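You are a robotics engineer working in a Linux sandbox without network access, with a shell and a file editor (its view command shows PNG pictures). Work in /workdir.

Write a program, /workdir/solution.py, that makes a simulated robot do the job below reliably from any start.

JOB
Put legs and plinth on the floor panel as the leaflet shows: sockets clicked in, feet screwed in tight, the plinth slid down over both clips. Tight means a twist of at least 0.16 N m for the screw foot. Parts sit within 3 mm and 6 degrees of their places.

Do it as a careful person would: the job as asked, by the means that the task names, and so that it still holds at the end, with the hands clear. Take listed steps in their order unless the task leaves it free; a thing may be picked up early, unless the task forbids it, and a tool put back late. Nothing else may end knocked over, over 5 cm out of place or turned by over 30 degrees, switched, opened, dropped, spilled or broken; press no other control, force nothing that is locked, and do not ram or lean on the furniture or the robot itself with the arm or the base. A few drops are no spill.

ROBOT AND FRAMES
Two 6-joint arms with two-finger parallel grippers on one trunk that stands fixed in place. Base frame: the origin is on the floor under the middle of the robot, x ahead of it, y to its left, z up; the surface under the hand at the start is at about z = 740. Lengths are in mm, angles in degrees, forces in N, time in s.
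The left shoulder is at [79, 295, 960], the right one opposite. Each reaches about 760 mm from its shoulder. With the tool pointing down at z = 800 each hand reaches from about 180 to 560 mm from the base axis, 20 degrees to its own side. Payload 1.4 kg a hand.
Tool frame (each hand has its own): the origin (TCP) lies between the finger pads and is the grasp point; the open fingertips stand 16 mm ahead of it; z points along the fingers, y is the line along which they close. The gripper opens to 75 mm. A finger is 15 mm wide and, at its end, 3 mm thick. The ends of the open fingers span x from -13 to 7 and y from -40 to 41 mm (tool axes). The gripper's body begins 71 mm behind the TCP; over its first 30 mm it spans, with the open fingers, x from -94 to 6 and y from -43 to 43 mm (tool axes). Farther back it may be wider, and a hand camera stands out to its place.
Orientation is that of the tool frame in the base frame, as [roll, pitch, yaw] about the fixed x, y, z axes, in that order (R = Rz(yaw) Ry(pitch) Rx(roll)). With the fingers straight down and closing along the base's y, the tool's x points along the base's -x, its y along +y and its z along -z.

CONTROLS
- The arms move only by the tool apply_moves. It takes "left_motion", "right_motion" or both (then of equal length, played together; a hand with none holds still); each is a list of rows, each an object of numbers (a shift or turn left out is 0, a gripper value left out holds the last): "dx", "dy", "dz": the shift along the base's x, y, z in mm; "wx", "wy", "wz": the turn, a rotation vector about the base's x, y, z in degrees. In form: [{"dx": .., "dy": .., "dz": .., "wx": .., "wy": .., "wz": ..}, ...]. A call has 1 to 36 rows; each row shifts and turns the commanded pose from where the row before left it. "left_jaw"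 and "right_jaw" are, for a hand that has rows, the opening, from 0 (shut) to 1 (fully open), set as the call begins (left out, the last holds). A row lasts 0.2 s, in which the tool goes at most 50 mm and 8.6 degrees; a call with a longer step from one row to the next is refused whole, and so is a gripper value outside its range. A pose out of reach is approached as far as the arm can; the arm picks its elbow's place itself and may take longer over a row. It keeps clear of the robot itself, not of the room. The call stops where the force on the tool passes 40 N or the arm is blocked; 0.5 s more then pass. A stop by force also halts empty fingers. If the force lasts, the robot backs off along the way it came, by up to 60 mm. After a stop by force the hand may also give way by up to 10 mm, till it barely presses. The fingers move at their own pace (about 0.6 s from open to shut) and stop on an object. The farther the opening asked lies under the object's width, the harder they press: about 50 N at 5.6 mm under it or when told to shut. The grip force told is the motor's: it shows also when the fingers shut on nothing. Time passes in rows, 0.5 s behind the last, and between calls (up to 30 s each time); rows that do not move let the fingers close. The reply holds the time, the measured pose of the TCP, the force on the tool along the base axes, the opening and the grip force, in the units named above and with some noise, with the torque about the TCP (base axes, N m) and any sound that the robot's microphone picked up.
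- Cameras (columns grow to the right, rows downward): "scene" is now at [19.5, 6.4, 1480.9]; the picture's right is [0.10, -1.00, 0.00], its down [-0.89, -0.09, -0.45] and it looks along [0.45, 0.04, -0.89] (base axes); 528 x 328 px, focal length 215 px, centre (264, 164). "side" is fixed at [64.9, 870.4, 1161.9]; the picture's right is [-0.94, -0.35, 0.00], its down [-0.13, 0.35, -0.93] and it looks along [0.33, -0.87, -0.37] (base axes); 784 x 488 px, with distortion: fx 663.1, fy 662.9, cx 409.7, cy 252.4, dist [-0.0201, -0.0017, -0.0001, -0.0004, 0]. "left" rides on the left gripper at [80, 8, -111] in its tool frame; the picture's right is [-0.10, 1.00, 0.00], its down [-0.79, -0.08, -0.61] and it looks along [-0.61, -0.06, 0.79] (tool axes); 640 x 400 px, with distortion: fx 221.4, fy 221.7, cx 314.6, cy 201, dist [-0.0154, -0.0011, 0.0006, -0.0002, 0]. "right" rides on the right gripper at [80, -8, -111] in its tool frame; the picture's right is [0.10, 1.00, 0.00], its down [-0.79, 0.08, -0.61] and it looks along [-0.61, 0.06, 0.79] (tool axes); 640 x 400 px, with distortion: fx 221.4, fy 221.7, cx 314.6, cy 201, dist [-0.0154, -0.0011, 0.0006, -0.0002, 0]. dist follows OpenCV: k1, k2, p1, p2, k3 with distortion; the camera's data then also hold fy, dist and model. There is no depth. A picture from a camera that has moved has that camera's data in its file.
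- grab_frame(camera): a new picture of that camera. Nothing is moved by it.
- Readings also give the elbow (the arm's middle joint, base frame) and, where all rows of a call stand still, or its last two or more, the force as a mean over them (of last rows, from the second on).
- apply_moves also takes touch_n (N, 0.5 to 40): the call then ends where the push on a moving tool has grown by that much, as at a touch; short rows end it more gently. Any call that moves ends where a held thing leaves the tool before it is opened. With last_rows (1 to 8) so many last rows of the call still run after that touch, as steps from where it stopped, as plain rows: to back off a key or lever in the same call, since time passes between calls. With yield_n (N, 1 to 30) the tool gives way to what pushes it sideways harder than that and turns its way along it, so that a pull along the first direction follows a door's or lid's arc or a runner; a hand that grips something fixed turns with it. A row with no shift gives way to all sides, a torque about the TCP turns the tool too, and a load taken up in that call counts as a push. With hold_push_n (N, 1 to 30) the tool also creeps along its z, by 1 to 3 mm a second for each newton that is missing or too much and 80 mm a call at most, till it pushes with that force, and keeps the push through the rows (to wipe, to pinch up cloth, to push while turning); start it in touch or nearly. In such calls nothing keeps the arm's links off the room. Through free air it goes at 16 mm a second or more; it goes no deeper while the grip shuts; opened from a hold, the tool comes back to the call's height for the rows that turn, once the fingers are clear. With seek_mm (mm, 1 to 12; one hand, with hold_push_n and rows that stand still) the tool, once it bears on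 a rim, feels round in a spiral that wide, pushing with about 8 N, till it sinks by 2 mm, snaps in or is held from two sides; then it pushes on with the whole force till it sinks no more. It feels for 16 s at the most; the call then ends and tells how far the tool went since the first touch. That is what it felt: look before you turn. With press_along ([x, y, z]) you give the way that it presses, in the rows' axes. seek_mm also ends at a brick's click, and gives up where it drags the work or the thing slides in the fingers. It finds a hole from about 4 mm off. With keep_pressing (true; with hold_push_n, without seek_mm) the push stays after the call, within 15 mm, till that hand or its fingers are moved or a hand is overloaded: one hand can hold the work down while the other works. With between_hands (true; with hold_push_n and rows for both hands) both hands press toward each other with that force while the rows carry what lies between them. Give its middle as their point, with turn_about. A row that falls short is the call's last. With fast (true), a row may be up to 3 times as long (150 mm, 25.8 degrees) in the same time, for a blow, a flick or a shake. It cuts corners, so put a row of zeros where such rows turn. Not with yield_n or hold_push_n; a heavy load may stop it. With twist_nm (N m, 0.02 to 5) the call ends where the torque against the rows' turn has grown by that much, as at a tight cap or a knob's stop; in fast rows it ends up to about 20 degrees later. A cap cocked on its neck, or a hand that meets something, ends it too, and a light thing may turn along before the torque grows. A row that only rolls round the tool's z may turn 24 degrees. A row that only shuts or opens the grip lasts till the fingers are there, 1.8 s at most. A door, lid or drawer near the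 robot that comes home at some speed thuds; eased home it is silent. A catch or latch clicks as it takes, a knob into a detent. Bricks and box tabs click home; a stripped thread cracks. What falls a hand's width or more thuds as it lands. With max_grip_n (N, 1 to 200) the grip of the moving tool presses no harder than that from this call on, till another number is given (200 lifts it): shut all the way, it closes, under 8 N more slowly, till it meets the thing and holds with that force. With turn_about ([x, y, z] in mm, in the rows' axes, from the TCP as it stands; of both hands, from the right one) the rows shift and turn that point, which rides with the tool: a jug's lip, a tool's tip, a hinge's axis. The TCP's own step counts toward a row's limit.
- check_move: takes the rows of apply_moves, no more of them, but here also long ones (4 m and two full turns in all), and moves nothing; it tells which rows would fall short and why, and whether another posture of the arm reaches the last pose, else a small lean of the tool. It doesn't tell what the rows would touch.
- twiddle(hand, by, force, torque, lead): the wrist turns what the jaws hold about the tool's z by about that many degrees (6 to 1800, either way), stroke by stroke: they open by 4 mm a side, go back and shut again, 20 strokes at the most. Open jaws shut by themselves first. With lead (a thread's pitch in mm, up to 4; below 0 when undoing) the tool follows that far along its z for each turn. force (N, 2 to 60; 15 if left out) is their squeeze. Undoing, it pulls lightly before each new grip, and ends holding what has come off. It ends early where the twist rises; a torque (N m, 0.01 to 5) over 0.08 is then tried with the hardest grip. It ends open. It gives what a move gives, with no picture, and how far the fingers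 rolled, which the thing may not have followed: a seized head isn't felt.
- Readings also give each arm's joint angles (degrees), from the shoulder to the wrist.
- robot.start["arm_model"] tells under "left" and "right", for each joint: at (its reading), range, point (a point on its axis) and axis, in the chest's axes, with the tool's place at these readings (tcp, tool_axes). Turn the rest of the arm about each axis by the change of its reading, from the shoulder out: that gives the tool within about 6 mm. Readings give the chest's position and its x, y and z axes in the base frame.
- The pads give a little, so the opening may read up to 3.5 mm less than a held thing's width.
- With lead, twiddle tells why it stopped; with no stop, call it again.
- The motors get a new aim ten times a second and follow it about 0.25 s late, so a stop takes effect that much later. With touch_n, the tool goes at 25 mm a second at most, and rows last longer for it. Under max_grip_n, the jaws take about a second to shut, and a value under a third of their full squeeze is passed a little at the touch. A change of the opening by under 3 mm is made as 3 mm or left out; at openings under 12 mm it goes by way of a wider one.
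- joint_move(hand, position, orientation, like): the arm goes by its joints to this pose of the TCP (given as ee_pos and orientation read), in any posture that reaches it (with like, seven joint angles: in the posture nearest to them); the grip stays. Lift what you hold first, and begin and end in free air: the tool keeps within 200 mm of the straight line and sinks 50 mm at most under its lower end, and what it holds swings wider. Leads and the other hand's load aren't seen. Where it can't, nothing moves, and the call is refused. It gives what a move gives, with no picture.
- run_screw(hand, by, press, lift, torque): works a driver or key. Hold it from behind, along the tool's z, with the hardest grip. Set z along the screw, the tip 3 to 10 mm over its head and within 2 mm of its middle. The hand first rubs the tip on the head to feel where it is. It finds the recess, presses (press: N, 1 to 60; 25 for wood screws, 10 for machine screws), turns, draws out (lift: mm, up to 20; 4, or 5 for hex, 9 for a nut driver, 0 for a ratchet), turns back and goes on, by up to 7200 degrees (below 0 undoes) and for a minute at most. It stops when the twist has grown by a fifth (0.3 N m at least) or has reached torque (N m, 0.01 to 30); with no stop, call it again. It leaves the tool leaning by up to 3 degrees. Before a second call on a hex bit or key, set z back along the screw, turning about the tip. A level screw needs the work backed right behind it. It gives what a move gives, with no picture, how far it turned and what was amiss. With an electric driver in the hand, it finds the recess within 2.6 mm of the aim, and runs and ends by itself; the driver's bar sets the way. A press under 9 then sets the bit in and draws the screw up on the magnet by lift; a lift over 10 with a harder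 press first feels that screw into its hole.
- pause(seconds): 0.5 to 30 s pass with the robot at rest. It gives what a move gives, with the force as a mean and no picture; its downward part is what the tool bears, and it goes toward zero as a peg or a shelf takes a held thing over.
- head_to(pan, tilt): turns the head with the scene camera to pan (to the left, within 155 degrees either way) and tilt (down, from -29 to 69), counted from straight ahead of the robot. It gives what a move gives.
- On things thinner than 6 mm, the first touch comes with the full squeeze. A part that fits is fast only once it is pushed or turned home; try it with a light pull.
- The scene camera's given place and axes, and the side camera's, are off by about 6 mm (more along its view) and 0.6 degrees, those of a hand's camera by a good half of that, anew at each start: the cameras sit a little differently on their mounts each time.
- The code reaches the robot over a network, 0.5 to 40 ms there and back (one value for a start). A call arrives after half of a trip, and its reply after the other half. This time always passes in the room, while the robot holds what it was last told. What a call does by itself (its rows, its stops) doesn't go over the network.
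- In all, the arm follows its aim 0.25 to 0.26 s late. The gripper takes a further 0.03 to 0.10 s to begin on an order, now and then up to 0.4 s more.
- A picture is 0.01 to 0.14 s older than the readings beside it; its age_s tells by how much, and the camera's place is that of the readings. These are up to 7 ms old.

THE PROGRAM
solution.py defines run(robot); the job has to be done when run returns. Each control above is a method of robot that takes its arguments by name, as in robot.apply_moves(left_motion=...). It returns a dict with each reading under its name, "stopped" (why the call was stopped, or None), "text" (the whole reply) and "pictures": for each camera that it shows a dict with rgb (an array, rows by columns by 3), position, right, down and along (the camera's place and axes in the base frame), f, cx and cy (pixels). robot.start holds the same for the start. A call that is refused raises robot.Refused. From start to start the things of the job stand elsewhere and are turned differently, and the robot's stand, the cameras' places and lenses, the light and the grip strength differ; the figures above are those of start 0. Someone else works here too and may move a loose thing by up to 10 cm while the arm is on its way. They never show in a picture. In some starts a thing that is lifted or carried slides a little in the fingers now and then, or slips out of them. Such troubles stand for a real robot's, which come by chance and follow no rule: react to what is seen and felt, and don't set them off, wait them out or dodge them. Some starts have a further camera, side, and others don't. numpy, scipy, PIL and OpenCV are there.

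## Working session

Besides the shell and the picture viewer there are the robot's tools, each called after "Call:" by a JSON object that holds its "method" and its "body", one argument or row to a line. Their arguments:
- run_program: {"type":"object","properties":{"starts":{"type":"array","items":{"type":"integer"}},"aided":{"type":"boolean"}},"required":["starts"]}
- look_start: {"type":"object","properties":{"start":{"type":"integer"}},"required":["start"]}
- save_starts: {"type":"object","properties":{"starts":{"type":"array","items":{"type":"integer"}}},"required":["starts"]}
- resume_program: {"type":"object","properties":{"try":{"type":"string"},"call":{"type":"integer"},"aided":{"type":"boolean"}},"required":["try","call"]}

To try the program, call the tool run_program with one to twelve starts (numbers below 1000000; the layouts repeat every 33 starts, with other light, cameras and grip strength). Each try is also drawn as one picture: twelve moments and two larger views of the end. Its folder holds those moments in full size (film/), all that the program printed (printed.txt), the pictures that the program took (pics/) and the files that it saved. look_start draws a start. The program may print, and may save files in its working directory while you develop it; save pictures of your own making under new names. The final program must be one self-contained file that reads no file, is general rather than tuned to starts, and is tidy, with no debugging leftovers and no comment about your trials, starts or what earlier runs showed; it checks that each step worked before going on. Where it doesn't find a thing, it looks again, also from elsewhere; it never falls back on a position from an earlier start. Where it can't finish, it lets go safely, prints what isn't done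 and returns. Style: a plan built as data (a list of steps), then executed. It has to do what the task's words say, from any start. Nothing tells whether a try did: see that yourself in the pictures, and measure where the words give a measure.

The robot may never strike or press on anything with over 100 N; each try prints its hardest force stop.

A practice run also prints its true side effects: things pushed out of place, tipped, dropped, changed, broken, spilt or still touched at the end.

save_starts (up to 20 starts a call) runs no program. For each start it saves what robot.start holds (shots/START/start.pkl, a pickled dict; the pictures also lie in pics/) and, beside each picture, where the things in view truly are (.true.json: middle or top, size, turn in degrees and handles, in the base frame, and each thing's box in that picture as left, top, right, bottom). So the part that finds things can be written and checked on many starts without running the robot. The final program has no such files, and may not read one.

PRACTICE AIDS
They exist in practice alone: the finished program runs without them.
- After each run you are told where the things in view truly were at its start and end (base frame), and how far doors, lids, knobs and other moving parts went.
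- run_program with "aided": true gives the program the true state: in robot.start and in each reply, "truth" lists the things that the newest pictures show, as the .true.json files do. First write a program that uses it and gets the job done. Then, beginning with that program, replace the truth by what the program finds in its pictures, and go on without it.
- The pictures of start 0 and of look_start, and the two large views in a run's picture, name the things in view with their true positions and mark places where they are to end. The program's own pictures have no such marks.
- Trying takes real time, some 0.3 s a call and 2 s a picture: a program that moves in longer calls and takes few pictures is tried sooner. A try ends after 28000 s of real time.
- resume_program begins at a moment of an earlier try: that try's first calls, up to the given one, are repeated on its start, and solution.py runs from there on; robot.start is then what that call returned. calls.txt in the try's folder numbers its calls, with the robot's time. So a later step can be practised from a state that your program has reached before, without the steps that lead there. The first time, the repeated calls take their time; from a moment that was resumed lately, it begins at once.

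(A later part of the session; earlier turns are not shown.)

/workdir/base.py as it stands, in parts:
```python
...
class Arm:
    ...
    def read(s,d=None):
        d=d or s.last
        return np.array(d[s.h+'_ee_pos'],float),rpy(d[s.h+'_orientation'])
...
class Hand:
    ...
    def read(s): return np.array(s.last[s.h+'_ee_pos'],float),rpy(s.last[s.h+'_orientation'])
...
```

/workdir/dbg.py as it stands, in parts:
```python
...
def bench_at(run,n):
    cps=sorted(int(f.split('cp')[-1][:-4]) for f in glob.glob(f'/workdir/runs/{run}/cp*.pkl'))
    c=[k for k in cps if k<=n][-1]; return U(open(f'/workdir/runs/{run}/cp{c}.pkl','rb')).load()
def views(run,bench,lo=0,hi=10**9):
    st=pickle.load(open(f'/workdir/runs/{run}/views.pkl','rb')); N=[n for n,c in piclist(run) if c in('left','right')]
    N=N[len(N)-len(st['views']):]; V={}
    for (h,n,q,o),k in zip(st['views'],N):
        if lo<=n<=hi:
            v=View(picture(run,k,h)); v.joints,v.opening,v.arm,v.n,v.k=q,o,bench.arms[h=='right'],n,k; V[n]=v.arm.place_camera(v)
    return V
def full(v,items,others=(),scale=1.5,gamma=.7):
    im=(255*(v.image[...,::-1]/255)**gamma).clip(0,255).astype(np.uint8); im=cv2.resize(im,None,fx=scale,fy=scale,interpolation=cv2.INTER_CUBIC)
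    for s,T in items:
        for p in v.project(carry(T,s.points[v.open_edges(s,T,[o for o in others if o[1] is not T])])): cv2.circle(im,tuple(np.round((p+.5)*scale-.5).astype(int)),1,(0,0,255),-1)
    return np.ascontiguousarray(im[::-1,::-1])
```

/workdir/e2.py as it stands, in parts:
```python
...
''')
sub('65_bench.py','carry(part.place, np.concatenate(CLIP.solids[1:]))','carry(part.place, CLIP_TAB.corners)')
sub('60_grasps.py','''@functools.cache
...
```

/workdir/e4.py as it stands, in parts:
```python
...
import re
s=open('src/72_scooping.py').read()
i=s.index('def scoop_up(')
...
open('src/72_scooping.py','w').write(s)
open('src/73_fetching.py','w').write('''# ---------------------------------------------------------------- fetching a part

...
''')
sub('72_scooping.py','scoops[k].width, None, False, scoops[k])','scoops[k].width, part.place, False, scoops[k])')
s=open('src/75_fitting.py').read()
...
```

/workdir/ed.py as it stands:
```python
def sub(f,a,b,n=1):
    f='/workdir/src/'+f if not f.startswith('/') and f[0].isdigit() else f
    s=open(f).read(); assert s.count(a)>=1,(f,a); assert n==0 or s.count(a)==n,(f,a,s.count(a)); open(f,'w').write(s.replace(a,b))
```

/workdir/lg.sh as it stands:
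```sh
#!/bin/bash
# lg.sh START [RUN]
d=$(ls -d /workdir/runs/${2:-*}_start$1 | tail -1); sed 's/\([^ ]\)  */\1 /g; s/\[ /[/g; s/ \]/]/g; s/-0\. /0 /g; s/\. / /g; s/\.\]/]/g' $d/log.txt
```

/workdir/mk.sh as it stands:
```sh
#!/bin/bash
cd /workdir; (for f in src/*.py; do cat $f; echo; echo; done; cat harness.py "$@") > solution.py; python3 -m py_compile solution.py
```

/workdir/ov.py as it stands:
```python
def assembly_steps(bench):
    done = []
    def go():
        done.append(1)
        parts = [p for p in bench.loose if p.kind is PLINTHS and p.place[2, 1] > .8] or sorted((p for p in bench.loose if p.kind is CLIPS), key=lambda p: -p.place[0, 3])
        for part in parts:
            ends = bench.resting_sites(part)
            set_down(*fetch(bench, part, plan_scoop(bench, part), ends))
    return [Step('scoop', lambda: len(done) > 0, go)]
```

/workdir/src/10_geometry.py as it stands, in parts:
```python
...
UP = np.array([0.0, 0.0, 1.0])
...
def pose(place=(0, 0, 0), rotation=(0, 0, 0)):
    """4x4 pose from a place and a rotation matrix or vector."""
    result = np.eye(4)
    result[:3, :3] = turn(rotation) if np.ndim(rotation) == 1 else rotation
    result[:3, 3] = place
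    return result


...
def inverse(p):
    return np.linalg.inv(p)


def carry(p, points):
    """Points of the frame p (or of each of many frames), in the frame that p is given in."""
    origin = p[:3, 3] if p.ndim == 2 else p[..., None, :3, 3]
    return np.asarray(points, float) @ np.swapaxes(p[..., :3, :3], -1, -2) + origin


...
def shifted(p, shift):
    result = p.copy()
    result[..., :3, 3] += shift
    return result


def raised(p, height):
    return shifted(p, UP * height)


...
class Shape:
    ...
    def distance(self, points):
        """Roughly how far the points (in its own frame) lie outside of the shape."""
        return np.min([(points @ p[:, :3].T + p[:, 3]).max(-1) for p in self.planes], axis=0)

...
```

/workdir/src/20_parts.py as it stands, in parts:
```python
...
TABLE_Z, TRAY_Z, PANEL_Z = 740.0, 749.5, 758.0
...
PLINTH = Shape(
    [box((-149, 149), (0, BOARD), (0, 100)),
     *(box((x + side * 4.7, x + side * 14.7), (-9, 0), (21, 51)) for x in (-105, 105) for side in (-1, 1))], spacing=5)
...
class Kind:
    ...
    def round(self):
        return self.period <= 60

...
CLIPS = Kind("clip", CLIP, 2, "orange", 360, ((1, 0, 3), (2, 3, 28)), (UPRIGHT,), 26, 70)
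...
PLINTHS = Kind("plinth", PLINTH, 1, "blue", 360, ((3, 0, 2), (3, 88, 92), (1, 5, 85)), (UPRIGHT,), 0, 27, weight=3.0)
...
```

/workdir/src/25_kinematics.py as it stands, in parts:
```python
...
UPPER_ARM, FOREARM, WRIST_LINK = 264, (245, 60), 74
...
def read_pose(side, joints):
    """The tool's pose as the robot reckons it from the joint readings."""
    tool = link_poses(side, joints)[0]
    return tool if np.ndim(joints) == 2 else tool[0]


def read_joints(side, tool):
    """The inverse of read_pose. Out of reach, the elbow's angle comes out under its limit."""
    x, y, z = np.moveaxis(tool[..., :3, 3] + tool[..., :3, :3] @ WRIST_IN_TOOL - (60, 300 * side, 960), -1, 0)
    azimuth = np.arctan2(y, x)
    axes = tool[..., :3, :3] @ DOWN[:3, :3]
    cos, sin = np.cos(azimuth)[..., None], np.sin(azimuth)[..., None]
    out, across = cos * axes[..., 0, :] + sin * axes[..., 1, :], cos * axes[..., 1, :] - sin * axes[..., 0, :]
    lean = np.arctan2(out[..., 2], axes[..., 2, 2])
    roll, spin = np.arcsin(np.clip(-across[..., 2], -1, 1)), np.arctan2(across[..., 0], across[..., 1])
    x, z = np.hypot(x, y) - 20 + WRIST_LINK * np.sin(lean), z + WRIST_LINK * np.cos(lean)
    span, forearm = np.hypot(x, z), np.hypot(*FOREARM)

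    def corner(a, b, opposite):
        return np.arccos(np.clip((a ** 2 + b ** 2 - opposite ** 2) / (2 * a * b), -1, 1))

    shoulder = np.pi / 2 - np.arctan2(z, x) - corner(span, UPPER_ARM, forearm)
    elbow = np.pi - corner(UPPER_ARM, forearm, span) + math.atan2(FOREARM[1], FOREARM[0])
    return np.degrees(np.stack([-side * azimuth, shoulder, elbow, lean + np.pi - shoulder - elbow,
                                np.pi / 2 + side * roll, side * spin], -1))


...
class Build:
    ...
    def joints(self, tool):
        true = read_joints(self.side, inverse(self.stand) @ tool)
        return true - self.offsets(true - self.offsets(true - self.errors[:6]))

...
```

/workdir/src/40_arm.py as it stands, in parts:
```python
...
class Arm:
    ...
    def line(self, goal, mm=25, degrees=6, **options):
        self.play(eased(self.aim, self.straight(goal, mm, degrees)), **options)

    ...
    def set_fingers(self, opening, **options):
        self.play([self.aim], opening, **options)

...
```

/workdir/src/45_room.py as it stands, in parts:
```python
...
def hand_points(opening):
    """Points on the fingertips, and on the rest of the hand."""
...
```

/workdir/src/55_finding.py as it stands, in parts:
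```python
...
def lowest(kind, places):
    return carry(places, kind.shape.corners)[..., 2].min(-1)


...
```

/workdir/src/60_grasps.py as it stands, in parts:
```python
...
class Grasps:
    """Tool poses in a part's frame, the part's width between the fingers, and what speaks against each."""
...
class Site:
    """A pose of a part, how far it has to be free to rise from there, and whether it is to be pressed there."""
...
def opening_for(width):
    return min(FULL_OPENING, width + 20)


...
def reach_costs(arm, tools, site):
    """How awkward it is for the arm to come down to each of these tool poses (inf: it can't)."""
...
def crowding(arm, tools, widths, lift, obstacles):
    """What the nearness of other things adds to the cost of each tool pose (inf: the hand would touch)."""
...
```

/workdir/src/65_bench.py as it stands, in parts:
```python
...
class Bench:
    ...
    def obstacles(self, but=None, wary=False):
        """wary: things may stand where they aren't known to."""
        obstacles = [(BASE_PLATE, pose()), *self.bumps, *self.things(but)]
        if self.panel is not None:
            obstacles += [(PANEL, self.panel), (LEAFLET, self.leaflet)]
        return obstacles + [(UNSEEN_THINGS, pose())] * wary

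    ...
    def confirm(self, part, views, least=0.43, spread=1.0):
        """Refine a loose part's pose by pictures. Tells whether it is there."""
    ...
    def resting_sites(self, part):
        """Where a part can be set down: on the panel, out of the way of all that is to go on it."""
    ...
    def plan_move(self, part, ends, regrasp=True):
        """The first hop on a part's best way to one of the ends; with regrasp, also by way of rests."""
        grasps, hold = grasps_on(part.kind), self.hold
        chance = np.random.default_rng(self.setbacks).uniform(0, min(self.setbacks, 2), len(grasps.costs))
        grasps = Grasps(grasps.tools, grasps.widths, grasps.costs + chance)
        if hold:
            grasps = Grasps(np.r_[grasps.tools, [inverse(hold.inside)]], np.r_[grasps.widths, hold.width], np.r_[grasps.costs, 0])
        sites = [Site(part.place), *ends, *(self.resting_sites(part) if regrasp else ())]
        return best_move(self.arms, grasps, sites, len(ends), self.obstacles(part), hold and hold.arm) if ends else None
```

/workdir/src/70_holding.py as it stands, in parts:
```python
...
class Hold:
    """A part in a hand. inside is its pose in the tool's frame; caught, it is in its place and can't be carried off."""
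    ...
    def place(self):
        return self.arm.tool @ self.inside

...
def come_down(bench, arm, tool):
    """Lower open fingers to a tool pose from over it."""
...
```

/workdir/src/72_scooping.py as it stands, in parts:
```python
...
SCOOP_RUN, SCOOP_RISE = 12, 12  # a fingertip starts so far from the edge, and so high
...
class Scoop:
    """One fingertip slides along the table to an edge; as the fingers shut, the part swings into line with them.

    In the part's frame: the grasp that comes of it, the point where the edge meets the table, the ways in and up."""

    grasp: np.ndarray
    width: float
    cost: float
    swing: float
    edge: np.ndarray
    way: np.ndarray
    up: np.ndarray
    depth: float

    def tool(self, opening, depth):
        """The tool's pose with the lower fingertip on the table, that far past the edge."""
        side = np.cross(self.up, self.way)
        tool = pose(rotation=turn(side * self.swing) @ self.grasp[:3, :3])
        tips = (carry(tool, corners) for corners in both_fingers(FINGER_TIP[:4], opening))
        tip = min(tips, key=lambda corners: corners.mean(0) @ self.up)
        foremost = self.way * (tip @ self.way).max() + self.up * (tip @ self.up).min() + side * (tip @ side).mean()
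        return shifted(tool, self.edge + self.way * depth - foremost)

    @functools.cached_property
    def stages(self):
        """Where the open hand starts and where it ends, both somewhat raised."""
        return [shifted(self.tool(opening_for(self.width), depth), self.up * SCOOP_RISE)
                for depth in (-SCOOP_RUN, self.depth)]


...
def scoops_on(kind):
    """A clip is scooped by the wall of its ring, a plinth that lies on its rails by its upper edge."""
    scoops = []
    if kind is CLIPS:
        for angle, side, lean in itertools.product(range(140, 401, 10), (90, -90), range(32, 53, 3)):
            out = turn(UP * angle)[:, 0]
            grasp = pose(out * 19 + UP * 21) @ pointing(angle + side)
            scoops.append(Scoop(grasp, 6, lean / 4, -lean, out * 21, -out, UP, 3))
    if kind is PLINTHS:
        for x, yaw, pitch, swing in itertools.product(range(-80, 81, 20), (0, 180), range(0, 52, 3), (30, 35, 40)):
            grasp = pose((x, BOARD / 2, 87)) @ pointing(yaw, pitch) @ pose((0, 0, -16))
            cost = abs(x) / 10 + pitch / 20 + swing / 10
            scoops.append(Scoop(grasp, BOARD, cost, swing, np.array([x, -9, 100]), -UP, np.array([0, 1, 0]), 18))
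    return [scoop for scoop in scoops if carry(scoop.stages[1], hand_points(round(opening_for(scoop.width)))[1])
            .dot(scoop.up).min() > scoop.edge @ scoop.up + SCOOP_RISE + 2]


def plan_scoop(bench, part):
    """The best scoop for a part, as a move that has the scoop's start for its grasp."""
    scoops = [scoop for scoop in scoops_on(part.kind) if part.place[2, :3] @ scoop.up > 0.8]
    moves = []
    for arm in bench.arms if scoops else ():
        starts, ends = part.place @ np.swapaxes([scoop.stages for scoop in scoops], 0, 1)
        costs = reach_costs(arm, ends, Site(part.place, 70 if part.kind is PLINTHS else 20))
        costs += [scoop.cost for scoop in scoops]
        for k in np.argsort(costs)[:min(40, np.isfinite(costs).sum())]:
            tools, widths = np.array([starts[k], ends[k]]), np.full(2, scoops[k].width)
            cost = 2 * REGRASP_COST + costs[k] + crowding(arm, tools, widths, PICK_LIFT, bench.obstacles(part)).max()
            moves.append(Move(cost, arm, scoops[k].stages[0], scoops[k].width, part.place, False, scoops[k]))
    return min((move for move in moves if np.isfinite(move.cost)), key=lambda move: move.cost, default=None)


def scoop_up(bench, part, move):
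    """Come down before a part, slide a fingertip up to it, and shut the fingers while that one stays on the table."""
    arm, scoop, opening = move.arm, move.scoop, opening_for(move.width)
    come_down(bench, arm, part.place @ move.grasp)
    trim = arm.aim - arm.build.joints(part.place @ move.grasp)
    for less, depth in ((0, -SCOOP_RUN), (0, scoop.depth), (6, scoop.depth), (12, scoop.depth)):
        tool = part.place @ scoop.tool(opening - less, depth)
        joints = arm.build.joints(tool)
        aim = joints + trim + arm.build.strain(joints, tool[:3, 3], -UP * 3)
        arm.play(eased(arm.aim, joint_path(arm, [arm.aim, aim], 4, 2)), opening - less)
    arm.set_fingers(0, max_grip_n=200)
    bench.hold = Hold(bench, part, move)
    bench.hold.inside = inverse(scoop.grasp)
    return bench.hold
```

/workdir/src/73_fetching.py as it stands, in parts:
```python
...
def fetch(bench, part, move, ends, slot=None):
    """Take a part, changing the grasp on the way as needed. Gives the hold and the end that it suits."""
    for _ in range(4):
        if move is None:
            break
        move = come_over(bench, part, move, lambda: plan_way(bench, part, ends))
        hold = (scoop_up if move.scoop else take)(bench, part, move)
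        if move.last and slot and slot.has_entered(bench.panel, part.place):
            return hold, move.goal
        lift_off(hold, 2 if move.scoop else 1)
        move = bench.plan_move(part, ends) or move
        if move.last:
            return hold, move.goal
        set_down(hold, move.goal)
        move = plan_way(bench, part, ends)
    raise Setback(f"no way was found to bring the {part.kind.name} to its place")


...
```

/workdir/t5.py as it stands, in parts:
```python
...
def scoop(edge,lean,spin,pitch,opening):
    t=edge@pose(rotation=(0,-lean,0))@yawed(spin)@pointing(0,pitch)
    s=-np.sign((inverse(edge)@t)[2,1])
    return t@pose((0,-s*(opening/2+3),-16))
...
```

```bash
cd /workdir && cat > t6.py <<'EOF'
from dbg import *
for run,n in (('035_start11',61),('035_start20',70)):
    b=bench_at(run,n); p=[p for p in b.loose if p.kind is PLINTHS][0]; m=plan_scoop(b,p); sc=m.scoop
    for d,r in ((-12,12),(-12,0),(18,0)):
        t=shifted(sc.tool(36,d),sc.up*r); tips,rest=hand_points(36)
        g=PLINTH.distance(carry(t,rest)); print(d,r,PLINTH.distance(carry(t,tips)).min().round(1),g.min().round(1),rest[g.argmin()],'low',(carry(t,rest)@sc.up+9).min().round(1),rest[(carry(t,rest)@sc.up).argmin()])
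b=bench_at('035_start10',61); p=max((p for p in b.loose if p.kind is CLIPS),key=lambda p:p.place[0,3]); m=plan_scoop(b,p); ends=b.resting_sites(p); print(len(ends))
h=Hold.__new__(Hold); h.arm,h.width,h.inside=m.arm,m.width,inverse(m.scoop.grasp); b.hold=h
for e in ends[::7]:
    t=(e.place@m.scoop.grasp)[None]; print(e.place[:3,3].round(),reach_costs(m.arm,t,e),crowding(m.arm,t,np.array([6]),35,b.obstacles(p)))
print(b.plan_move(p,ends))
EOF
python3 t6.py; sed 's/  */ /g' runs/035_start10/trace.txt | awk '$1>=63 && $1<=86' | cut -c1-160
```

```text
-12 12 12.0 21.5 [ 97.  -8. -94.] low 21.8 [  6.  -32.5 -23. ]
-12 0 4.9 20.5 [  97.     16.   -100.83] low 9.8 [  6.  -32.5 -23. ]
18 0 -3.7 10.7 [ -7.   -18.   -22.75] low 9.8 [  6.  -32.5 -23. ]
-12 12 12.0 32.8 [ 97.  -8. -94.] low 23.5 [  6.  -32.5 -23. ]
-12 0 4.9 29.7 [  97.     16.   -100.83] low 11.5 [  6.  -32.5 -23. ]
18 0 -4.4 7.8 [ 97.  -8. -94.] low 11.5 [  6.  -32.5 -23. ]
60
[535.  67. 758.] [inf] [inf]
[539.  53. 758.] [inf] [2.06]
[525. 138. 758.] [inf] [inf]
[540. 135. 758.] [inf] [inf]
[531. -10. 758.] [inf] [1.57]
[541.   1. 758.] [inf] [inf]
[620.  55. 758.] [inf] [inf]
[446.  62. 758.] [inf] [2.82]
[457.  52. 758.] [3.48] [1.57]
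Move(cost=np.float64(5.056113243103027), arm=<sol.Arm object at 0x7f8c49dd3bf0>, grasp=array([[  0.5 ,   0.87,  -0.  , -16.45],
       [  0.87,  -0.5 ,  -0.  ,   9.5 ],
       [ -0.  ,   0.  ,  -1.  ,  21.  ],
       [  0.  ,   0.  ,   0.  ,   1.  ]]), width=np.int64(6), goal=array([[  0.46,  -0.89,   0.  , 457.06],
       [  0.89,   0.46,   0.  ,  51.98],
       [  0.  ,   0.  ,   1.  , 757.98],
       [  0.  ,   0.  ,   0.  ,   1.  ]]), last=True, scoop=None)
64 151.5 r 6 [698.7, -183.5, 808.7] F [-4.5, -0.3, 2.0] T [0.0, -0.11, 0.0] o 26.2 
65 153.6 r 8 [698.6, -183.9, 775.7] F [-1.2, -0.2, 0.5] T [-0.01, 0.0, -0.03] o 26.2 
66 154.3 r 1 [698.7, -183.9, 772.4] F [0.5, 0.1, -0.4] T [-0.01, 0.02, -0.03] o 26.2 
67 157.9 r 15 {'right_jaw': 0.35} [694.0, -184.1, 760.0] F [-3.4, -0.5, 6.3] T [-0.07, 0.12, -0.03] o 26.0 
68 160.2 r 9 {'right_jaw': 0.35} [699.4, -183.9, 760.0] F [-7.0, -0.6, 9.4] T [-0.13, 0.2, -0.11] o 26.4 
69 161.9 r 5 {'right_jaw': 0.27} [700.5, -183.8, 758.3] F [-6.9, -1.7, 9.5] T [-0.16, 0.12, -0.11] o 20.4 
70 163.5 r 5 {'right_jaw': 0.19} [702.2, -184.2, 756.6] F [-4.9, -1.7, 8.5] T [-0.1, 0.12, -0.07] o 14.4 
71 164.4 r 1 {'max_grip_n': 200, 'right_jaw': 0.0} [705.6, -184.3, 757.6] F [-1.9, -0.1, 4.5] T [-0.04, -0.02, -0.02] o 4.0 
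72 166.6 r 8 [705.7, -184.7, 790.3] F [-0.2, -0.6, -0.4] T [0.01, -0.01, 0.03] o 4.0 
74 171.7 r 14 [551.6, -204.7, 775.6] F [-2.1, -1.4, 3.4] T [0.01, -0.07, -0.04] o 4.0 
76 177.7 r 24 [551.8, -205.0, 772.7] F [-0.4, -0.3, 7.9] T [-0.06, -0.25, 0.01] o 4.2 
77 178.5 r 1 [550.7, -204.7, 771.3] F [-1.1, -1.9, 16.8] T [-0.03, -0.31, -0.02] o 4.2 
78 179.2 r 1 [551.1, -204.4, 770.5] F [-0.1, -0.2, 21.8] T [-0.19, -0.26, 0.05] o 4.2 
79 187.0 r 36 [547.3, -205.2, 768.1] F [-0.3, -0.4, 25.4] T [-0.14, -0.32, 0.01] o 4.2 
80 189.1 r 8 [548.0, -205.1, 768.3] F [-0.1, -1.1, 25.8] T [-0.12, -0.28, 0.0] o 4.2 
81 190.7 r 5 [551.5, -204.9, 774.4] F [-1.3, -0.8, 3.8] T [-0.01, -0.1, 0.02] o 4.2 
82 191.4 r 1 [553.0, -205.7, 776.2] F [2.6, 1.0, 1.5] T [0.01, -0.1, -0.01] o 4.0 
83 192.3 r 1 {'right_jaw': 0.35} [552.2, -206.2, 775.7] F [0.0, 0.6, -0.1] T [0.0, -0.01, -0.01] o 26.0 
84 193.9 r 5 [552.2, -206.2, 775.6] F [0.6, 1.3, -0.7] T [-0.01, -0.05, -0.01] o 26.0 
86 198.9 r 16 {'right_jaw': 0.83} [557.7, -204.3, 824.4] F [0.9, 0.2, 0.3] T [-0.04, -0.01, -0.01] o 62.0 
```

```bash
cd /workdir && ls runs/035_start11/film runs/035_start11/pics | head -40; cat > t6.py <<'EOF'
from dbg import *
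run='035_start11'; b=bench_at(run,61); V=views(run,b,61,66); v=V[63]; p=[p for p in b.loose if p.kind is PLINTHS][0]
b.confirm(p,[v]); m=plan_scoop(b,p); t=p.place@m.grasp; print('goal reading',read_pose(-1,b.arms[1].build.joints(t))[:3,3],b.arms[1].build.joints(t))
mos([full(v,[(PLINTH,p.place)],scale=1.5)],1)
EOF
python3 t6.py;  sed 's/  */ /g' runs/035_start11/trace.txt | awk '$1>=61 && $1<=66' | cut -c1-160
```

```text
runs/035_start11/film:
00_0s.png
01_9s.png
02_31s.png
03_50s.png
04_66s.png
05_82s.png
06_107s.png
07_151s.png
08_171s.png
09_194s.png
10_234s.png
11_265s.png

runs/035_start11/pics:
000_left.json
000_left.png
000_right.json
000_right.png
000_scene.json
000_scene.png
000_side.json
000_side.png
005_scene.json
005_scene.png
007_left.json
007_left.png
010_left.json
010_left.png
013_left.json
013_left.png
015_left.json
015_left.png
018_left.json
018_left.png
020_left.json
020_left.png
023_left.json
023_left.png
025_left.json
goal reading [ 533.63 -531.5   779.25] [-41.13  90.71  14.17  71.41  27.69 -29.54]
62 151.2 r 15 {'right_jaw': 0.48} [490.3, -548.0, 807.2] F [-0.7, 1.0, 0.1] T [-0.18, -0.12, 0.02] o 36.0 
64 153.5 r 6 [501.3, -524.6, 800.3] F [-0.7, 0.2, 1.1] T [-0.04, -0.02, 0.02] o 36.0 
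65 155.6 r 8 [502.7, -524.2, 782.7] F [-0.3, 0.5, 2.8] T [-0.03, 0.03, -0.02] o 35.8 
66 157.5 r 7 [501.6, -523.4, 804.7] F [-0.1, 0.5, 0.1] T [-0.02, -0.04, -0.01] o 36.0 
```

View /workdir/v/a.png

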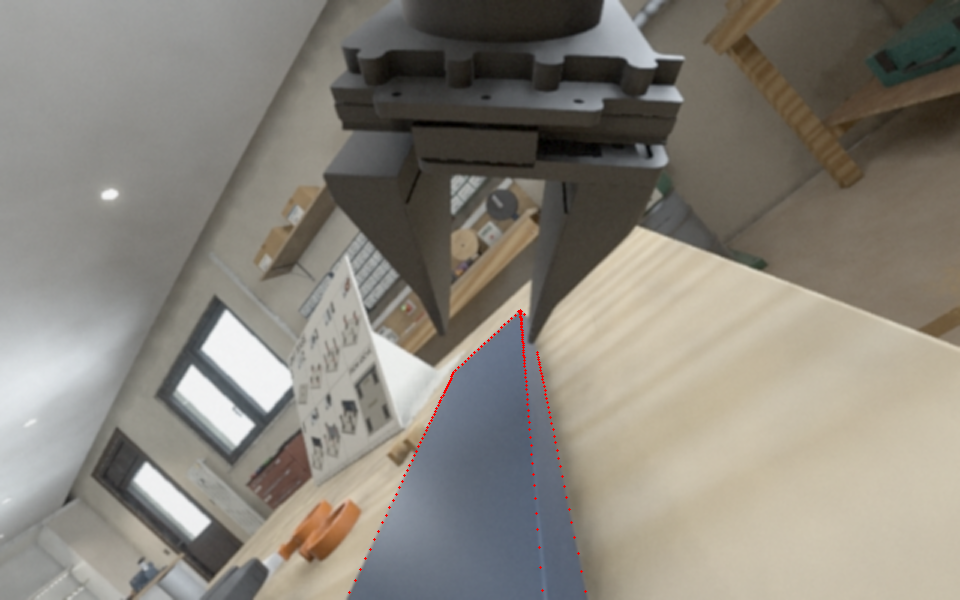

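```bash
cd /workdir && cat > e5.py <<'EOF'
from ed import sub
sub('25_kinematics.py','''    elbow = np.pi - corner(UPPER_ARM, forearm, span) + math.atan2(FOREARM[1], FOREARM[0])
''','''    elbow = np.pi - corner(UPPER_ARM, forearm, span) + math.atan2(FOREARM[1], FOREARM[0])
    elbow -= np.maximum(span - UPPER_ARM - forearm, 0) / 100
''')
sub('72_scooping.py','''        costs = reach_costs(arm, ends, Site(part.place, 70 if part.kind is PLINTHS else 20))
''','''        costs = np.maximum(reach_costs(arm, starts, Site(part.place)), reach_costs(arm, ends, Site(part.place)))
''')
s=open('src/72_scooping.py').read()
i=s.index('def scoop_up(')
s=s[:i]+'''def scoop_up(bench, part, move):
    """Come down before a part, slide a fingertip up to it, and shut the fingers while that one stays on the table."""
    arm, scoop, wide = move.arm, move.scoop, opening_for(move.width)
    come_down(bench, arm, part.place @ move.grasp)
    start = part.place @ scoop.tool(wide, -SCOOP_RUN)
    arm.line(shifted(arm.aimed, start[:3, 3] - arm.tool[:3, 3] - UP * 4), 4)
    for opening in (wide, *scoop.narrowing):
        goal = part.place @ scoop.tool(opening, scoop.depth)
        sink = max(0, start[2, 3] - goal[2, 3])
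        for again in range(4 if opening == wide else 1):
            shift = (goal - arm.tool)[:3, 3] * (1, 1, 0) - UP * sink
            if not again or shift @ part.place[:3, :3] @ scoop.way > 2:
                arm.line(shifted(arm.aimed, shift), 4, opening=opening)
        start = goal
    arm.set_fingers(0, max_grip_n=200)
    bench.hold = hold = Hold(bench, part, move)
    hold.inside = inverse(scoop.grasp)
    hold.source = raised(hold.place, max(0, TABLE_Z - lowest(part.kind, hold.place)))
    return hold
'''
s=s.replace('''    depth: float

''','''    depth: float
    narrowing: tuple = ()  # openings on the way to shutting

''').replace('-out, UP, 3))','-out, UP, 3, (20, 14)))').replace('np.array([0, 1, 0]), 18))','np.array([0, 1, 0]), 14))')
s=s.replace('range(-80, 81, 20), (0, 180), range(0, 52, 3), (30, 35, 40))','range(-80, 81, 20), (0, 180), range(0, 55, 3), (30, 35, 40))')
s=s.replace('scoops[k].width, part.place, False, scoops[k])','scoops[k].width, None, False, scoops[k])')
open('src/72_scooping.py','w').write(s)
sub('73_fetching.py','''        move = bench.plan_move(part, ends) or move
        if move.last:
''','''        move = bench.plan_move(part, ends) or move
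        if move.scoop:
            break
        if move.last:
''')
sub('65_bench.py','''            grasps = Grasps(np.r_[grasps.tools, [inverse(hold.inside)]], np.r_[grasps.widths, hold.width], np.r_[grasps.costs, 0])
''','''            held = inverse(hold.inside) @ pose((0, 0, -2.5))  # fingers that reach too far down may touch
            grasps = Grasps(np.r_[grasps.tools, [held]], np.r_[grasps.widths, hold.width], np.r_[grasps.costs, 0])
''')
EOF
python3 e5.py && python3 pl.py 9 10 11 20 2>&1 | cut -c1-400; ./mk.sh ov.py
```

```text
9 x420 (17s) s:l9(lag120) draw:r3 s:l6(lag72) s:l18>r8 aside:l8 s:l10(lag115) t:l3 t:l5 t:l7 t:r13 SCOOP34(sw-50 [20.  7.  0.] [ -0.  -0. -70.]) then18False c:l9 
     FAIL clip 2: no way was found to bring a clip to its place [([673.0, -269.0, 756.0], 36)]
     p:r12 f:l6[l20,140] f:r4[r30,120] f:r6[l0,200] f:r5[r0,200]
10 x420 (18s) s:l5(lag83) draw:l3 s:l8(lag94) s:l21>l7 s:l44>r14 t:l5 t:l3 t:l5 t:l8 c:r14 SCOOP29(sw-38 [-20.   7.   0.] [ 0. -0. 70.]) then19False c:r10 p:r3 f:r5[r40,120] f:r4[r0,200] f:r8[l20,140] f:r5[l0,200]
11 x436 (17s) s:l5(lag100) s:l5(lag56) s:l20>r8 s:l17(lag126) t:l4 t:l6 t:l3 t:l6 c:r22>l10 c:r24>r11 SCOOP41(sw40 [-60  -9 100] [  0. -45.   0.]) then32False p:l24>r14 f:l7[l30,130] f:r5[r30,130] f:r5[l0,200] f:r3[r0,200]
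20 x442 (16s) s:l3(lag54) s:l6(lag104) s:l7(lag107) s:l23>r11 t:l4 t:l6 t:l3 t:l31>l11 c:r22>l10 c:r19 SCOOP29(sw40 [  0  -9 100] [  0. -39.   0.]) then18False p:l10 f:l7[l30,140] f:r5[r30,120] f:r5[l0,200] f:r3[r0,200]
```

Call:
{"method": "run_program", "body": {
  "starts": [11,20,10],
  "aided": true
}}

```text
start 11: the program ran to its end; ended at 201 s after 89 calls; force stops 0; side effects: none; picture: runs/036_start11/film.png
truly, at the start (base frame, mm): floor panel middle [437.0, 43.0, 749.0], turned -92.0 degrees; leg tube middle [310.0, 394.0, 794.0], turned 34.0 degrees; plinth clip middle [585.0, -177.0, 756.0], turned -133.0 degrees; leg tube middle [380.0, 238.0, 794.0], turned -163.0 degrees; plinth clip middle [533.0, -291.0, 756.0], turned -178.0 degrees; leg tube middle [518.0, 313.0, 794.0], turned 116.0 degrees; leg tube middle [632.0, 274.0, 785.0], turned 39.0 degrees; short plinth middle [537.0, -466.0, 753.0], turned -170.0 degrees; leg socket middle [383.0, 444.0, 768.0], turned -86.0 degrees; leg socket middle [569.0, 457.0, 767.0], turned -170.0 degrees; leg socket middle [390.0, 358.0, 768.0], turned -86.0 degrees; leg socket middle [605.0, 364.0, 763.0], turned 50.0 degrees; screw foot middle [368.0, -173.0, 771.0], turned -90.0 degrees; screw foot middle [368.0, -260.0, 771.0], turned -90.0 degrees; screw foot middle [485.0, -205.0, 770.0], turned 84.0 degrees; screw foot middle [461.0, -290.0, 770.0], turned 27.0 degrees
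truly, at the end (base frame, mm): floor panel middle [437.0, 43.0, 749.0], turned -92.0 degrees; leg tube middle [310.0, 394.0, 794.0], turned 34.0 degrees; plinth clip middle [585.0, -176.0, 756.0], turned -133.0 degrees; leg tube middle [380.0, 238.0, 794.0], turned -163.0 degrees; plinth clip middle [533.0, -290.0, 756.0], turned -178.0 degrees; leg tube middle [518.0, 313.0, 794.0], turned 116.0 degrees; leg tube middle [632.0, 274.0, 785.0], turned 39.0 degrees; short plinth middle [429.0, -36.0, 808.0], turned -151.0 degrees; leg socket middle [383.0, 444.0, 768.0], turned -86.0 degrees; leg socket middle [569.0, 457.0, 767.0], turned -170.0 degrees; leg socket middle [390.0, 358.0, 768.0], turned -86.0 degrees; leg socket middle [605.0, 364.0, 763.0], turned 50.0 degrees; screw foot middle [368.0, -173.0, 771.0], turned -90.0 degrees; screw foot middle [368.0, -260.0, 771.0], turned -90.0 degrees; screw foot middle [485.0, -204.0, 770.0], turned 85.0 degrees; screw foot middle [461.0, -290.0, 770.0], turned 27.0 degrees
Not done: socket 1, socket 2, socket 3, socket 4, tube 1, tube 2, tube 3, tube 4, clip 1, clip 2, the plinth, foot 1, foot 2, foot 3, foot 4.

start 20: the program ran to its end; ended at 230 s after 95 calls; force stops 0; side effects: none; picture: runs/036_start20/film.png
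truly, at the start (base frame, mm): floor panel middle [436.0, 47.0, 749.0], turned -88.0 degrees; leg tube middle [314.0, 481.0, 794.0], turned 151.0 degrees; plinth clip middle [708.0, -212.0, 747.0], turned 51.0 degrees; leg tube middle [424.0, 272.0, 795.0], turned -90.0 degrees; plinth clip middle [551.0, -240.0, 756.0], turned -72.0 degrees; leg tube middle [496.0, 272.0, 795.0], turned -90.0 degrees; leg tube middle [707.0, 292.0, 756.0], turned -88.0 degrees; short plinth middle [545.0, -464.0, 753.0], turned 179.0 degrees; leg socket middle [395.0, 445.0, 768.0], turned -90.0 degrees; leg socket middle [604.0, 473.0, 763.0], turned 52.0 degrees; leg socket middle [395.0, 358.0, 768.0], turned -90.0 degrees; leg socket middle [525.0, 358.0, 768.0], turned -90.0 degrees; screw foot middle [368.0, -173.0, 771.0], turned -90.0 degrees; screw foot middle [368.0, -260.0, 771.0], turned -90.0 degrees; screw foot middle [455.0, -173.0, 771.0], turned -90.0 degrees; screw foot middle [455.0, -260.0, 771.0], turned -90.0 degrees
truly, at the end (base frame, mm): floor panel middle [436.0, 47.0, 749.0], turned -88.0 degrees; leg tube middle [314.0, 481.0, 794.0], turned 151.0 degrees; plinth clip middle [708.0, -212.0, 747.0], turned 51.0 degrees; leg tube middle [424.0, 272.0, 795.0], turned -90.0 degrees; plinth clip middle [551.0, -240.0, 756.0], turned -72.0 degrees; leg tube middle [496.0, 272.0, 795.0], turned -90.0 degrees; leg tube middle [707.0, 292.0, 756.0], turned -88.0 degrees; short plinth middle [427.0, -38.0, 808.0], turned -148.0 degrees; leg socket middle [395.0, 445.0, 768.0], turned -90.0 degrees; leg socket middle [604.0, 473.0, 763.0], turned 52.0 degrees; leg socket middle [395.0, 358.0, 768.0], turned -90.0 degrees; leg socket middle [525.0, 358.0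, 768.0], turned -90.0 degrees; screw foot middle [368.0, -173.0, 771.0], turned -90.0 degrees; screw foot middle [368.0, -260.0, 771.0], turned -90.0 degrees; screw foot middle [455.0, -173.0, 771.0], turned -90.0 degrees; screw foot middle [455.0, -260.0, 771.0], turned -90.0 degrees
Not done: socket 1, socket 2, socket 3, socket 4, tube 1, tube 2, tube 3, tube 4, clip 1, clip 2, the plinth, foot 1, foot 2, foot 3, foot 4.

start 10: the program ran to its end; ended at 339 s after 153 calls; force stops 0; side effects: none; picture: runs/036_start10/film.png
truly, at the start (base frame, mm): floor panel middle [538.0, 44.0, 749.0], turned -178.0 degrees; leg tube middle [365.0, 355.0, 794.0], turned 114.0 degrees; plinth clip middle [723.0, -172.0, 747.0], turned -145.0 degrees; leg tube middle [452.0, 243.0, 794.0], turned 165.0 degrees; plinth clip middle [619.0, -243.0, 756.0], turned -31.0 degrees; leg tube middle [564.0, 320.0, 794.0], turned -171.0 degrees; leg tube middle [708.0, 263.0, 785.0], turned 129.0 degrees; short plinth middle [510.0, -353.0, 799.0], turned 0.0 degrees; leg socket middle [448.0, 492.0, 763.0], turned 46.0 degrees; leg socket middle [672.0, 455.0, 763.0], turned -131.0 degrees; leg socket middle [495.0, 383.0, 767.0], turned 21.0 degrees; leg socket middle [684.0, 348.0, 758.0], turned -15.0 degrees; screw foot middle [418.0, -173.0, 771.0], turned -90.0 degrees; screw foot middle [411.0, -291.0, 770.0], turned 164.0 degrees; screw foot middle [505.0, -173.0, 771.0], turned -90.0 degrees; screw foot middle [505.0, -260.0, 771.0], turned -90.0 degrees
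truly, at the end (base frame, mm): floor panel middle [538.0, 44.0, 749.0], turned -178.0 degrees; leg tube middle [365.0, 355.0, 794.0], turned 114.0 degrees; plinth clip middle [451.0, 52.0, 765.0], turned 43.0 degrees; leg tube middle [452.0, 243.0, 794.0], turned 165.0 degrees; plinth clip middle [622.0, -248.0, 756.0], turned -35.0 degrees; leg tube middle [564.0, 320.0, 794.0], turned -171.0 degrees; leg tube middle [708.0, 263.0, 785.0], turned 129.0 degrees; short plinth middle [510.0, -354.0, 799.0], turned 0.0 degrees; leg socket middle [448.0, 492.0, 763.0], turned 46.0 degrees; leg socket middle [672.0, 455.0, 763.0], turned -131.0 degrees; leg socket middle [495.0, 383.0, 767.0], turned 21.0 degrees; leg socket middle [684.0, 348.0, 758.0], turned -15.0 degrees; screw foot middle [418.0, -173.0, 771.0], turned -90.0 degrees; screw foot middle [411.0, -291.0, 770.0], turned 164.0 degrees; screw foot middle [505.0, -173.0, 771.0], turned -90.0 degrees; screw foot middle [505.0, -260.0, 771.0], turned -90.0 degrees
scoop: no way was found to bring the clip to its place
Not done: socket 1, socket 2, socket 3, socket 4, tube 1, tube 2, tube 3, tube 4, clip 1, clip 2, the plinth, foot 1, foot 2, foot 3, foot 4.
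```

```bash
cd /workdir && for s in 10 11 20; do echo "--- $s"; ./lg.sh $s 036 | sed -n '/== scoop/,/== find/p' | grep -v "^      \|^ [a-z]*<" | cut -c1-230 | head -14; done; for s in 11 20; do echo; sed 's/  */ /g' runs/036_start$s/trace.txt | tail -26 | head -16 | cut -c1-140; done
```

```text
--- 10
== scoop #61 t=114.0 real=173
plan_scoop #61 Scoop(29.3 right swing -38 edge [-20 7 0] [0 0 70])
confirm #63 True clip<[725.8 -171.2 738.2] y34 t0> 0.76/135[0 2 -1 0 -2 -1] 0.77/135[0 0 -1 0 0 0] 0.63/135[0 0 -1 0 0 0] 0.66/130[0 0 0 0 0 0] TRUE d[-2 7 -2] y-145 t0
scoop_up( clip<[725.8 -171.2 738.2] y34 t0> Scoop(29.3 right swing -38 edge [-20 7 0] [0 0 70]) ) #63
lift_off #75 0.04/101[0 1 0 0 0 1] 0.71/100[0 0 0 0 0 0] 0.71/100[0 0 0 0 0 0] 0.70/99[0 0 0 0 0 0] TRUE d[0 7 1] y-125 t43
plan_move #75 Move(5.9 right w6 at goal [8 8 -76] <[445.8 62.4 758] y-148 t0> last)
set_down( <[445.8 62.4 758] y-148 t0> ) #75
 confirm #86 True clip<[445 59.8 757] y-137 t0> 0.75/142[1 -1 -1 0 0 11] 0.75/142[0 0 0 0 0 0] 0.78/111[0 0 0 0 0 -4] 0.62/145[0 0 0 0 0 -2] TRUE d[0 2 -1] y43 t0
plan_scoop #86 Scoop(24.1 right swing -32 edge [21 4 0] [0 0 -80])
confirm #88 True clip<[623 -231.2 747.4] y149 t1> 0.75/147[1 -1 -2 0 -1 0] 0.76/147[0 0 0 0 0 0] 0.61/140[0 0 0 0 -1 -1] 0.60/140[0 0 0 0 -1 0] TRUE d[0 5 -2] y-31 t0
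scoop_up( clip<[623 -231.2 747.4] y149 t1> Scoop(24.1 right swing -32 edge [21 4 0] [0 0 -80]) ) #88
lift_off #100 0.12/149[0 1 0 1 0 -1] 0.76/142[0 0 0 0 0 0] 0.78/98[0 0 0 0 0 0] 0.77/98[0 0 0 0 0 0] TRUE d[0 6 -1] y-21 t36
plan_move #100 None
SETBACK no way was found to bring the clip to its place
--- 11
== scoop #65 t=155.8 real=186
plan_scoop #65 Scoop(40.2 right swing 40 edge [-60 -9 100] [0 -45 0])
confirm #67 True plinth<[528.9 -412.1 751.7] y10 t90> 0.71/135[1 0 3 0 0 0] 0.43/225[0 0 0 0 0 0] 0.71/135[0 0 0 0 0 0] 0.47/219[0 0 0 0 0 0] TRUE d[1 5 2] y-170 t90
scoop_up( plinth<[528.9 -412.1 751.7] y10 t90> Scoop(40.2 right swing 40 edge [-60 -9 100] [0 -45 0]) ) #67
lift_off #78 0.24/81[-1 4 5 1 -1 0] 0.02/62[0 0 0 0 0 0] 0.38/53[0 -1 -1 0 0 0] 0.45/100[0 2 3 1 0 0] TRUE d[-4 2 4] y-170 t57
plan_move #78 Move(1.2 right w16 at goal [10 -45 27] <[424.2 -38.5 758] y28 t0> last)
set_down( <[424.2 -38.5 758] y28 t0> ) #78
 confirm #88 True plinth<[437.4 -28.8 756.2] y29 t1> 0.74/184[9 7 -4 -1 1 1] 0.68/161[-1 0 0 0 0 0] 0.67/198[-1 -1 0 0 0 0] 0.82/134[-6 -3 0 0 0 0] TRUE d[7 11 -2] y-151 t0
free_hands( ) #88
free_hands( ) #88
END #89 t=201.1 real=236
--- 20
== scoop #71 t=177.0 real=224
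plan_scoop #71 Scoop(28.9 right swing 40 edge [0 -9 100] [0 -39 0])
confirm #73 True plinth<[551.8 -410.6 748.6] y-1 t90> 0.74/124[0 1 1 -1 0 0] 0.55/165[0 0 0 0 0 0] 0.74/123[0 0 0 0 0 0] 0.55/166[0 0 0 0 0 0] TRUE d[6 3 -1] y179 t90
scoop_up( plinth<[551.8 -410.6 748.6] y-1 t90> Scoop(28.9 right swing 40 edge [0 -9 100] [0 -39 0]) ) #73
lift_off #84 0.19/74[1 0 2 0 0 -1] 0.05/62[0 1 1 0 0 0] 0.36/48[0 -1 -1 0 0 0] 0.58/95[0 2 3 0 0 0] TRUE d[6 2 1] y-178 t55
plan_move #84 Move(1.4 right w16 at goal [12 -41 30] <[436.9 -38.4 758] y32 t0> last)
set_down( <[436.9 -38.4 758] y32 t0> ) #84
 confirm #94 True plinth<[440.9 -35.6 755.7] y32 t0> 0.63/147[3 4 -3 0 0 0] 0.73/142[1 1 0 1 1 0] 0.63/151[0 0 0 1 1 0] 0.79/133[0 4 0 1 1 0] TRUE d[12 6 -2] y-148 t0
free_hands( ) #94
free_hands( ) #94
END #95 t=229.9 real=274

54 108.5 r 9 {'right_jaw': 1.0} [260.5, -246.5, 925.3] F [0.5, 0.3, 0.4] T [0.02, -0.03, -0.01] o 75.0 
56 111.7 r 13 {'right_jaw': 1.0} [269.5, -460.3, 925.8] F [-0.2, -0.5, -0.1] T [0.0, -0.01, -0.02] o 75.0 
58 114.1 r 9 {'right_jaw': 1.0} [370.9, -460.8, 918.1] F [-0.3, 0.3, -0.9] T [0.01, -0.01, 0.02] o 75.0 
60 116.7 r 10 {'right_jaw': 1.0} [472.1, -441.2, 927.3] F [1.8, -0.4, -0.9] T [0.0, 0.0, -0.01] o 75.0 
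62 150.2 r 15 {'right_jaw': 1.0} [549.6, -304.8, 929.5] F [-1.0, 0.1, -1.0] T [0.01, -0.02, -0.03] o 75.0 
64 155.8 r 25 {'right_jaw': 1.0} [493.2, -261.2, 965.0] F [1.2, -0.4, -0.1] T [0.0, 0.04, 0.01] o 75.0 
66 162.7 r 19 {'right_jaw': 0.48} [458.2, -564.3, 821.9] F [-1.8, 1.8, 0.3] T [-0.02, -0.01, -0.01] o 36.0 
68 164.8 r 6 [475.4, -544.2, 808.8] F [-0.9, -1.4, -0.1] T [-0.01, 0.0, 0.03] o 36.0 
69 167.0 r 8 [476.9, -545.8, 780.6] F [-1.1, 0.0, 0.5] T [-0.04, 0.01, 0.02] o 36.0 
70 167.8 r 1 [476.4, -541.4, 775.2] F [-2.8, 3.3, 0.3] T [-0.04, 0.02, 0.01] o 36.0 
71 168.6 r 1 [477.4, -541.5, 775.6] F [1.2, -1.9, -0.1] T [0.01, 0.06, 0.01] o 36.0 
72 169.3 r 1 [478.1, -542.3, 778.9] F [0.2, 1.2, 0.5] T [0.02, 0.03, -0.03] o 36.0 
73 171.6 r 9 [477.9, -544.2, 766.3] F [0.3, 0.2, -0.3] T [-0.05, -0.01, 0.04] o 35.9 
74 174.4 r 11 {'right_jaw': 0.48} [471.9, -525.7, 766.2] F [-0.2, -3.6, 1.0] T [-0.09, 0.03, -0.03] o 36.0 
75 176.3 r 7 {'right_jaw': 0.48} [472.4, -518.4, 765.9] F [-1.5, -2.0, 1.2] T [-0.04, 0.0, -0.03] o 36.0 
76 177.2 r 1 {'max_grip_n': 200, 'right_jaw': 0.0} [472.5, -506.0, 786.9] F [-0.9, -2.2, 4.0] T [0.46, 0.14, -0.05] o 17.3 

62 151.4 r 12 {'right_jaw': 1.0} [271.5, -431.3, 957.3] F [0.0, -0.3, -0.2] T [-0.04, 0.02, -0.01] o 75.0 
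63 155.3 l 17 {'left_jaw': 1.0} [578.4, 266.4, 948.5] F [-0.3, 0.2, 0.3] T [0.02, -0.04, -0.02] o 75.0 
65 161.4 l 27 {'left_jaw': 1.0} [667.2, 325.0, 962.9] F [-4.9, -0.1, -0.4] T [-0.01, -0.01, 0.01] o 75.0 
67 166.1 l 20 {'left_jaw': 1.0} [265.8, 427.2, 964.0] F [0.9, -0.7, -1.0] T [-0.01, -0.03, -0.02] o 75.0 
68 171.2 r 23 {'right_jaw': 1.0} [631.5, -114.1, 957.9] F [0.6, -0.1, 0.8] T [0.03, 0.01, -0.01] o 75.0 
70 177.0 r 26 {'right_jaw': 1.0} [625.7, -114.1, 932.5] F [0.3, 0.1, -0.1] T [-0.01, -0.03, -0.02] o 75.0 
72 192.1 r 19 {'right_jaw': 0.48} [515.2, -547.2, 833.1] F [-0.1, 1.6, -0.1] T [-0.04, -0.03, -0.02] o 36.0 
74 194.2 r 6 [533.9, -528.2, 814.7] F [1.7, -1.4, -0.8] T [0.01, -0.02, 0.0] o 36.0 
75 196.3 r 8 [533.5, -529.9, 789.3] F [-1.0, 1.4, 0.9] T [0.02, -0.02, -0.02] o 36.0 
76 197.0 r 1 [535.3, -530.0, 780.5] F [-2.4, 2.4, 1.0] T [0.0, -0.02, 0.0] o 36.0 
77 197.8 r 1 [535.2, -531.2, 781.0] F [-1.9, 3.8, 0.3] T [-0.01, -0.03, -0.01] o 36.0 
78 198.6 r 1 [535.6, -526.8, 781.7] F [-3.1, 4.9, 1.7] T [-0.04, 0.0, 0.0] o 36.0 
79 200.7 r 8 [536.1, -530.0, 773.1] F [-1.5, 0.9, 1.7] T [-0.07, 0.01, -0.03] o 35.9 
80 203.4 r 11 {'right_jaw': 0.48} [537.9, -517.0, 772.9] F [1.0, -3.5, -0.1] T [-0.05, 0.03, -0.01] o 36.0 
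81 205.5 r 8 {'right_jaw': 0.48} [537.5, -504.7, 772.1] F [0.9, -2.5, 1.0] T [-0.1, 0.01, -0.02] o 36.0 
82 206.4 r 1 {'max_grip_n': 200, 'right_jaw': 0.0} [538.0, -493.8, 793.5] F [0.9, -3.1, 4.8] T [0.51, 0.08, -0.08] o 17.8 
```

```bash
cd /workdir && ./mk.sh
```

```text
(no output)
```

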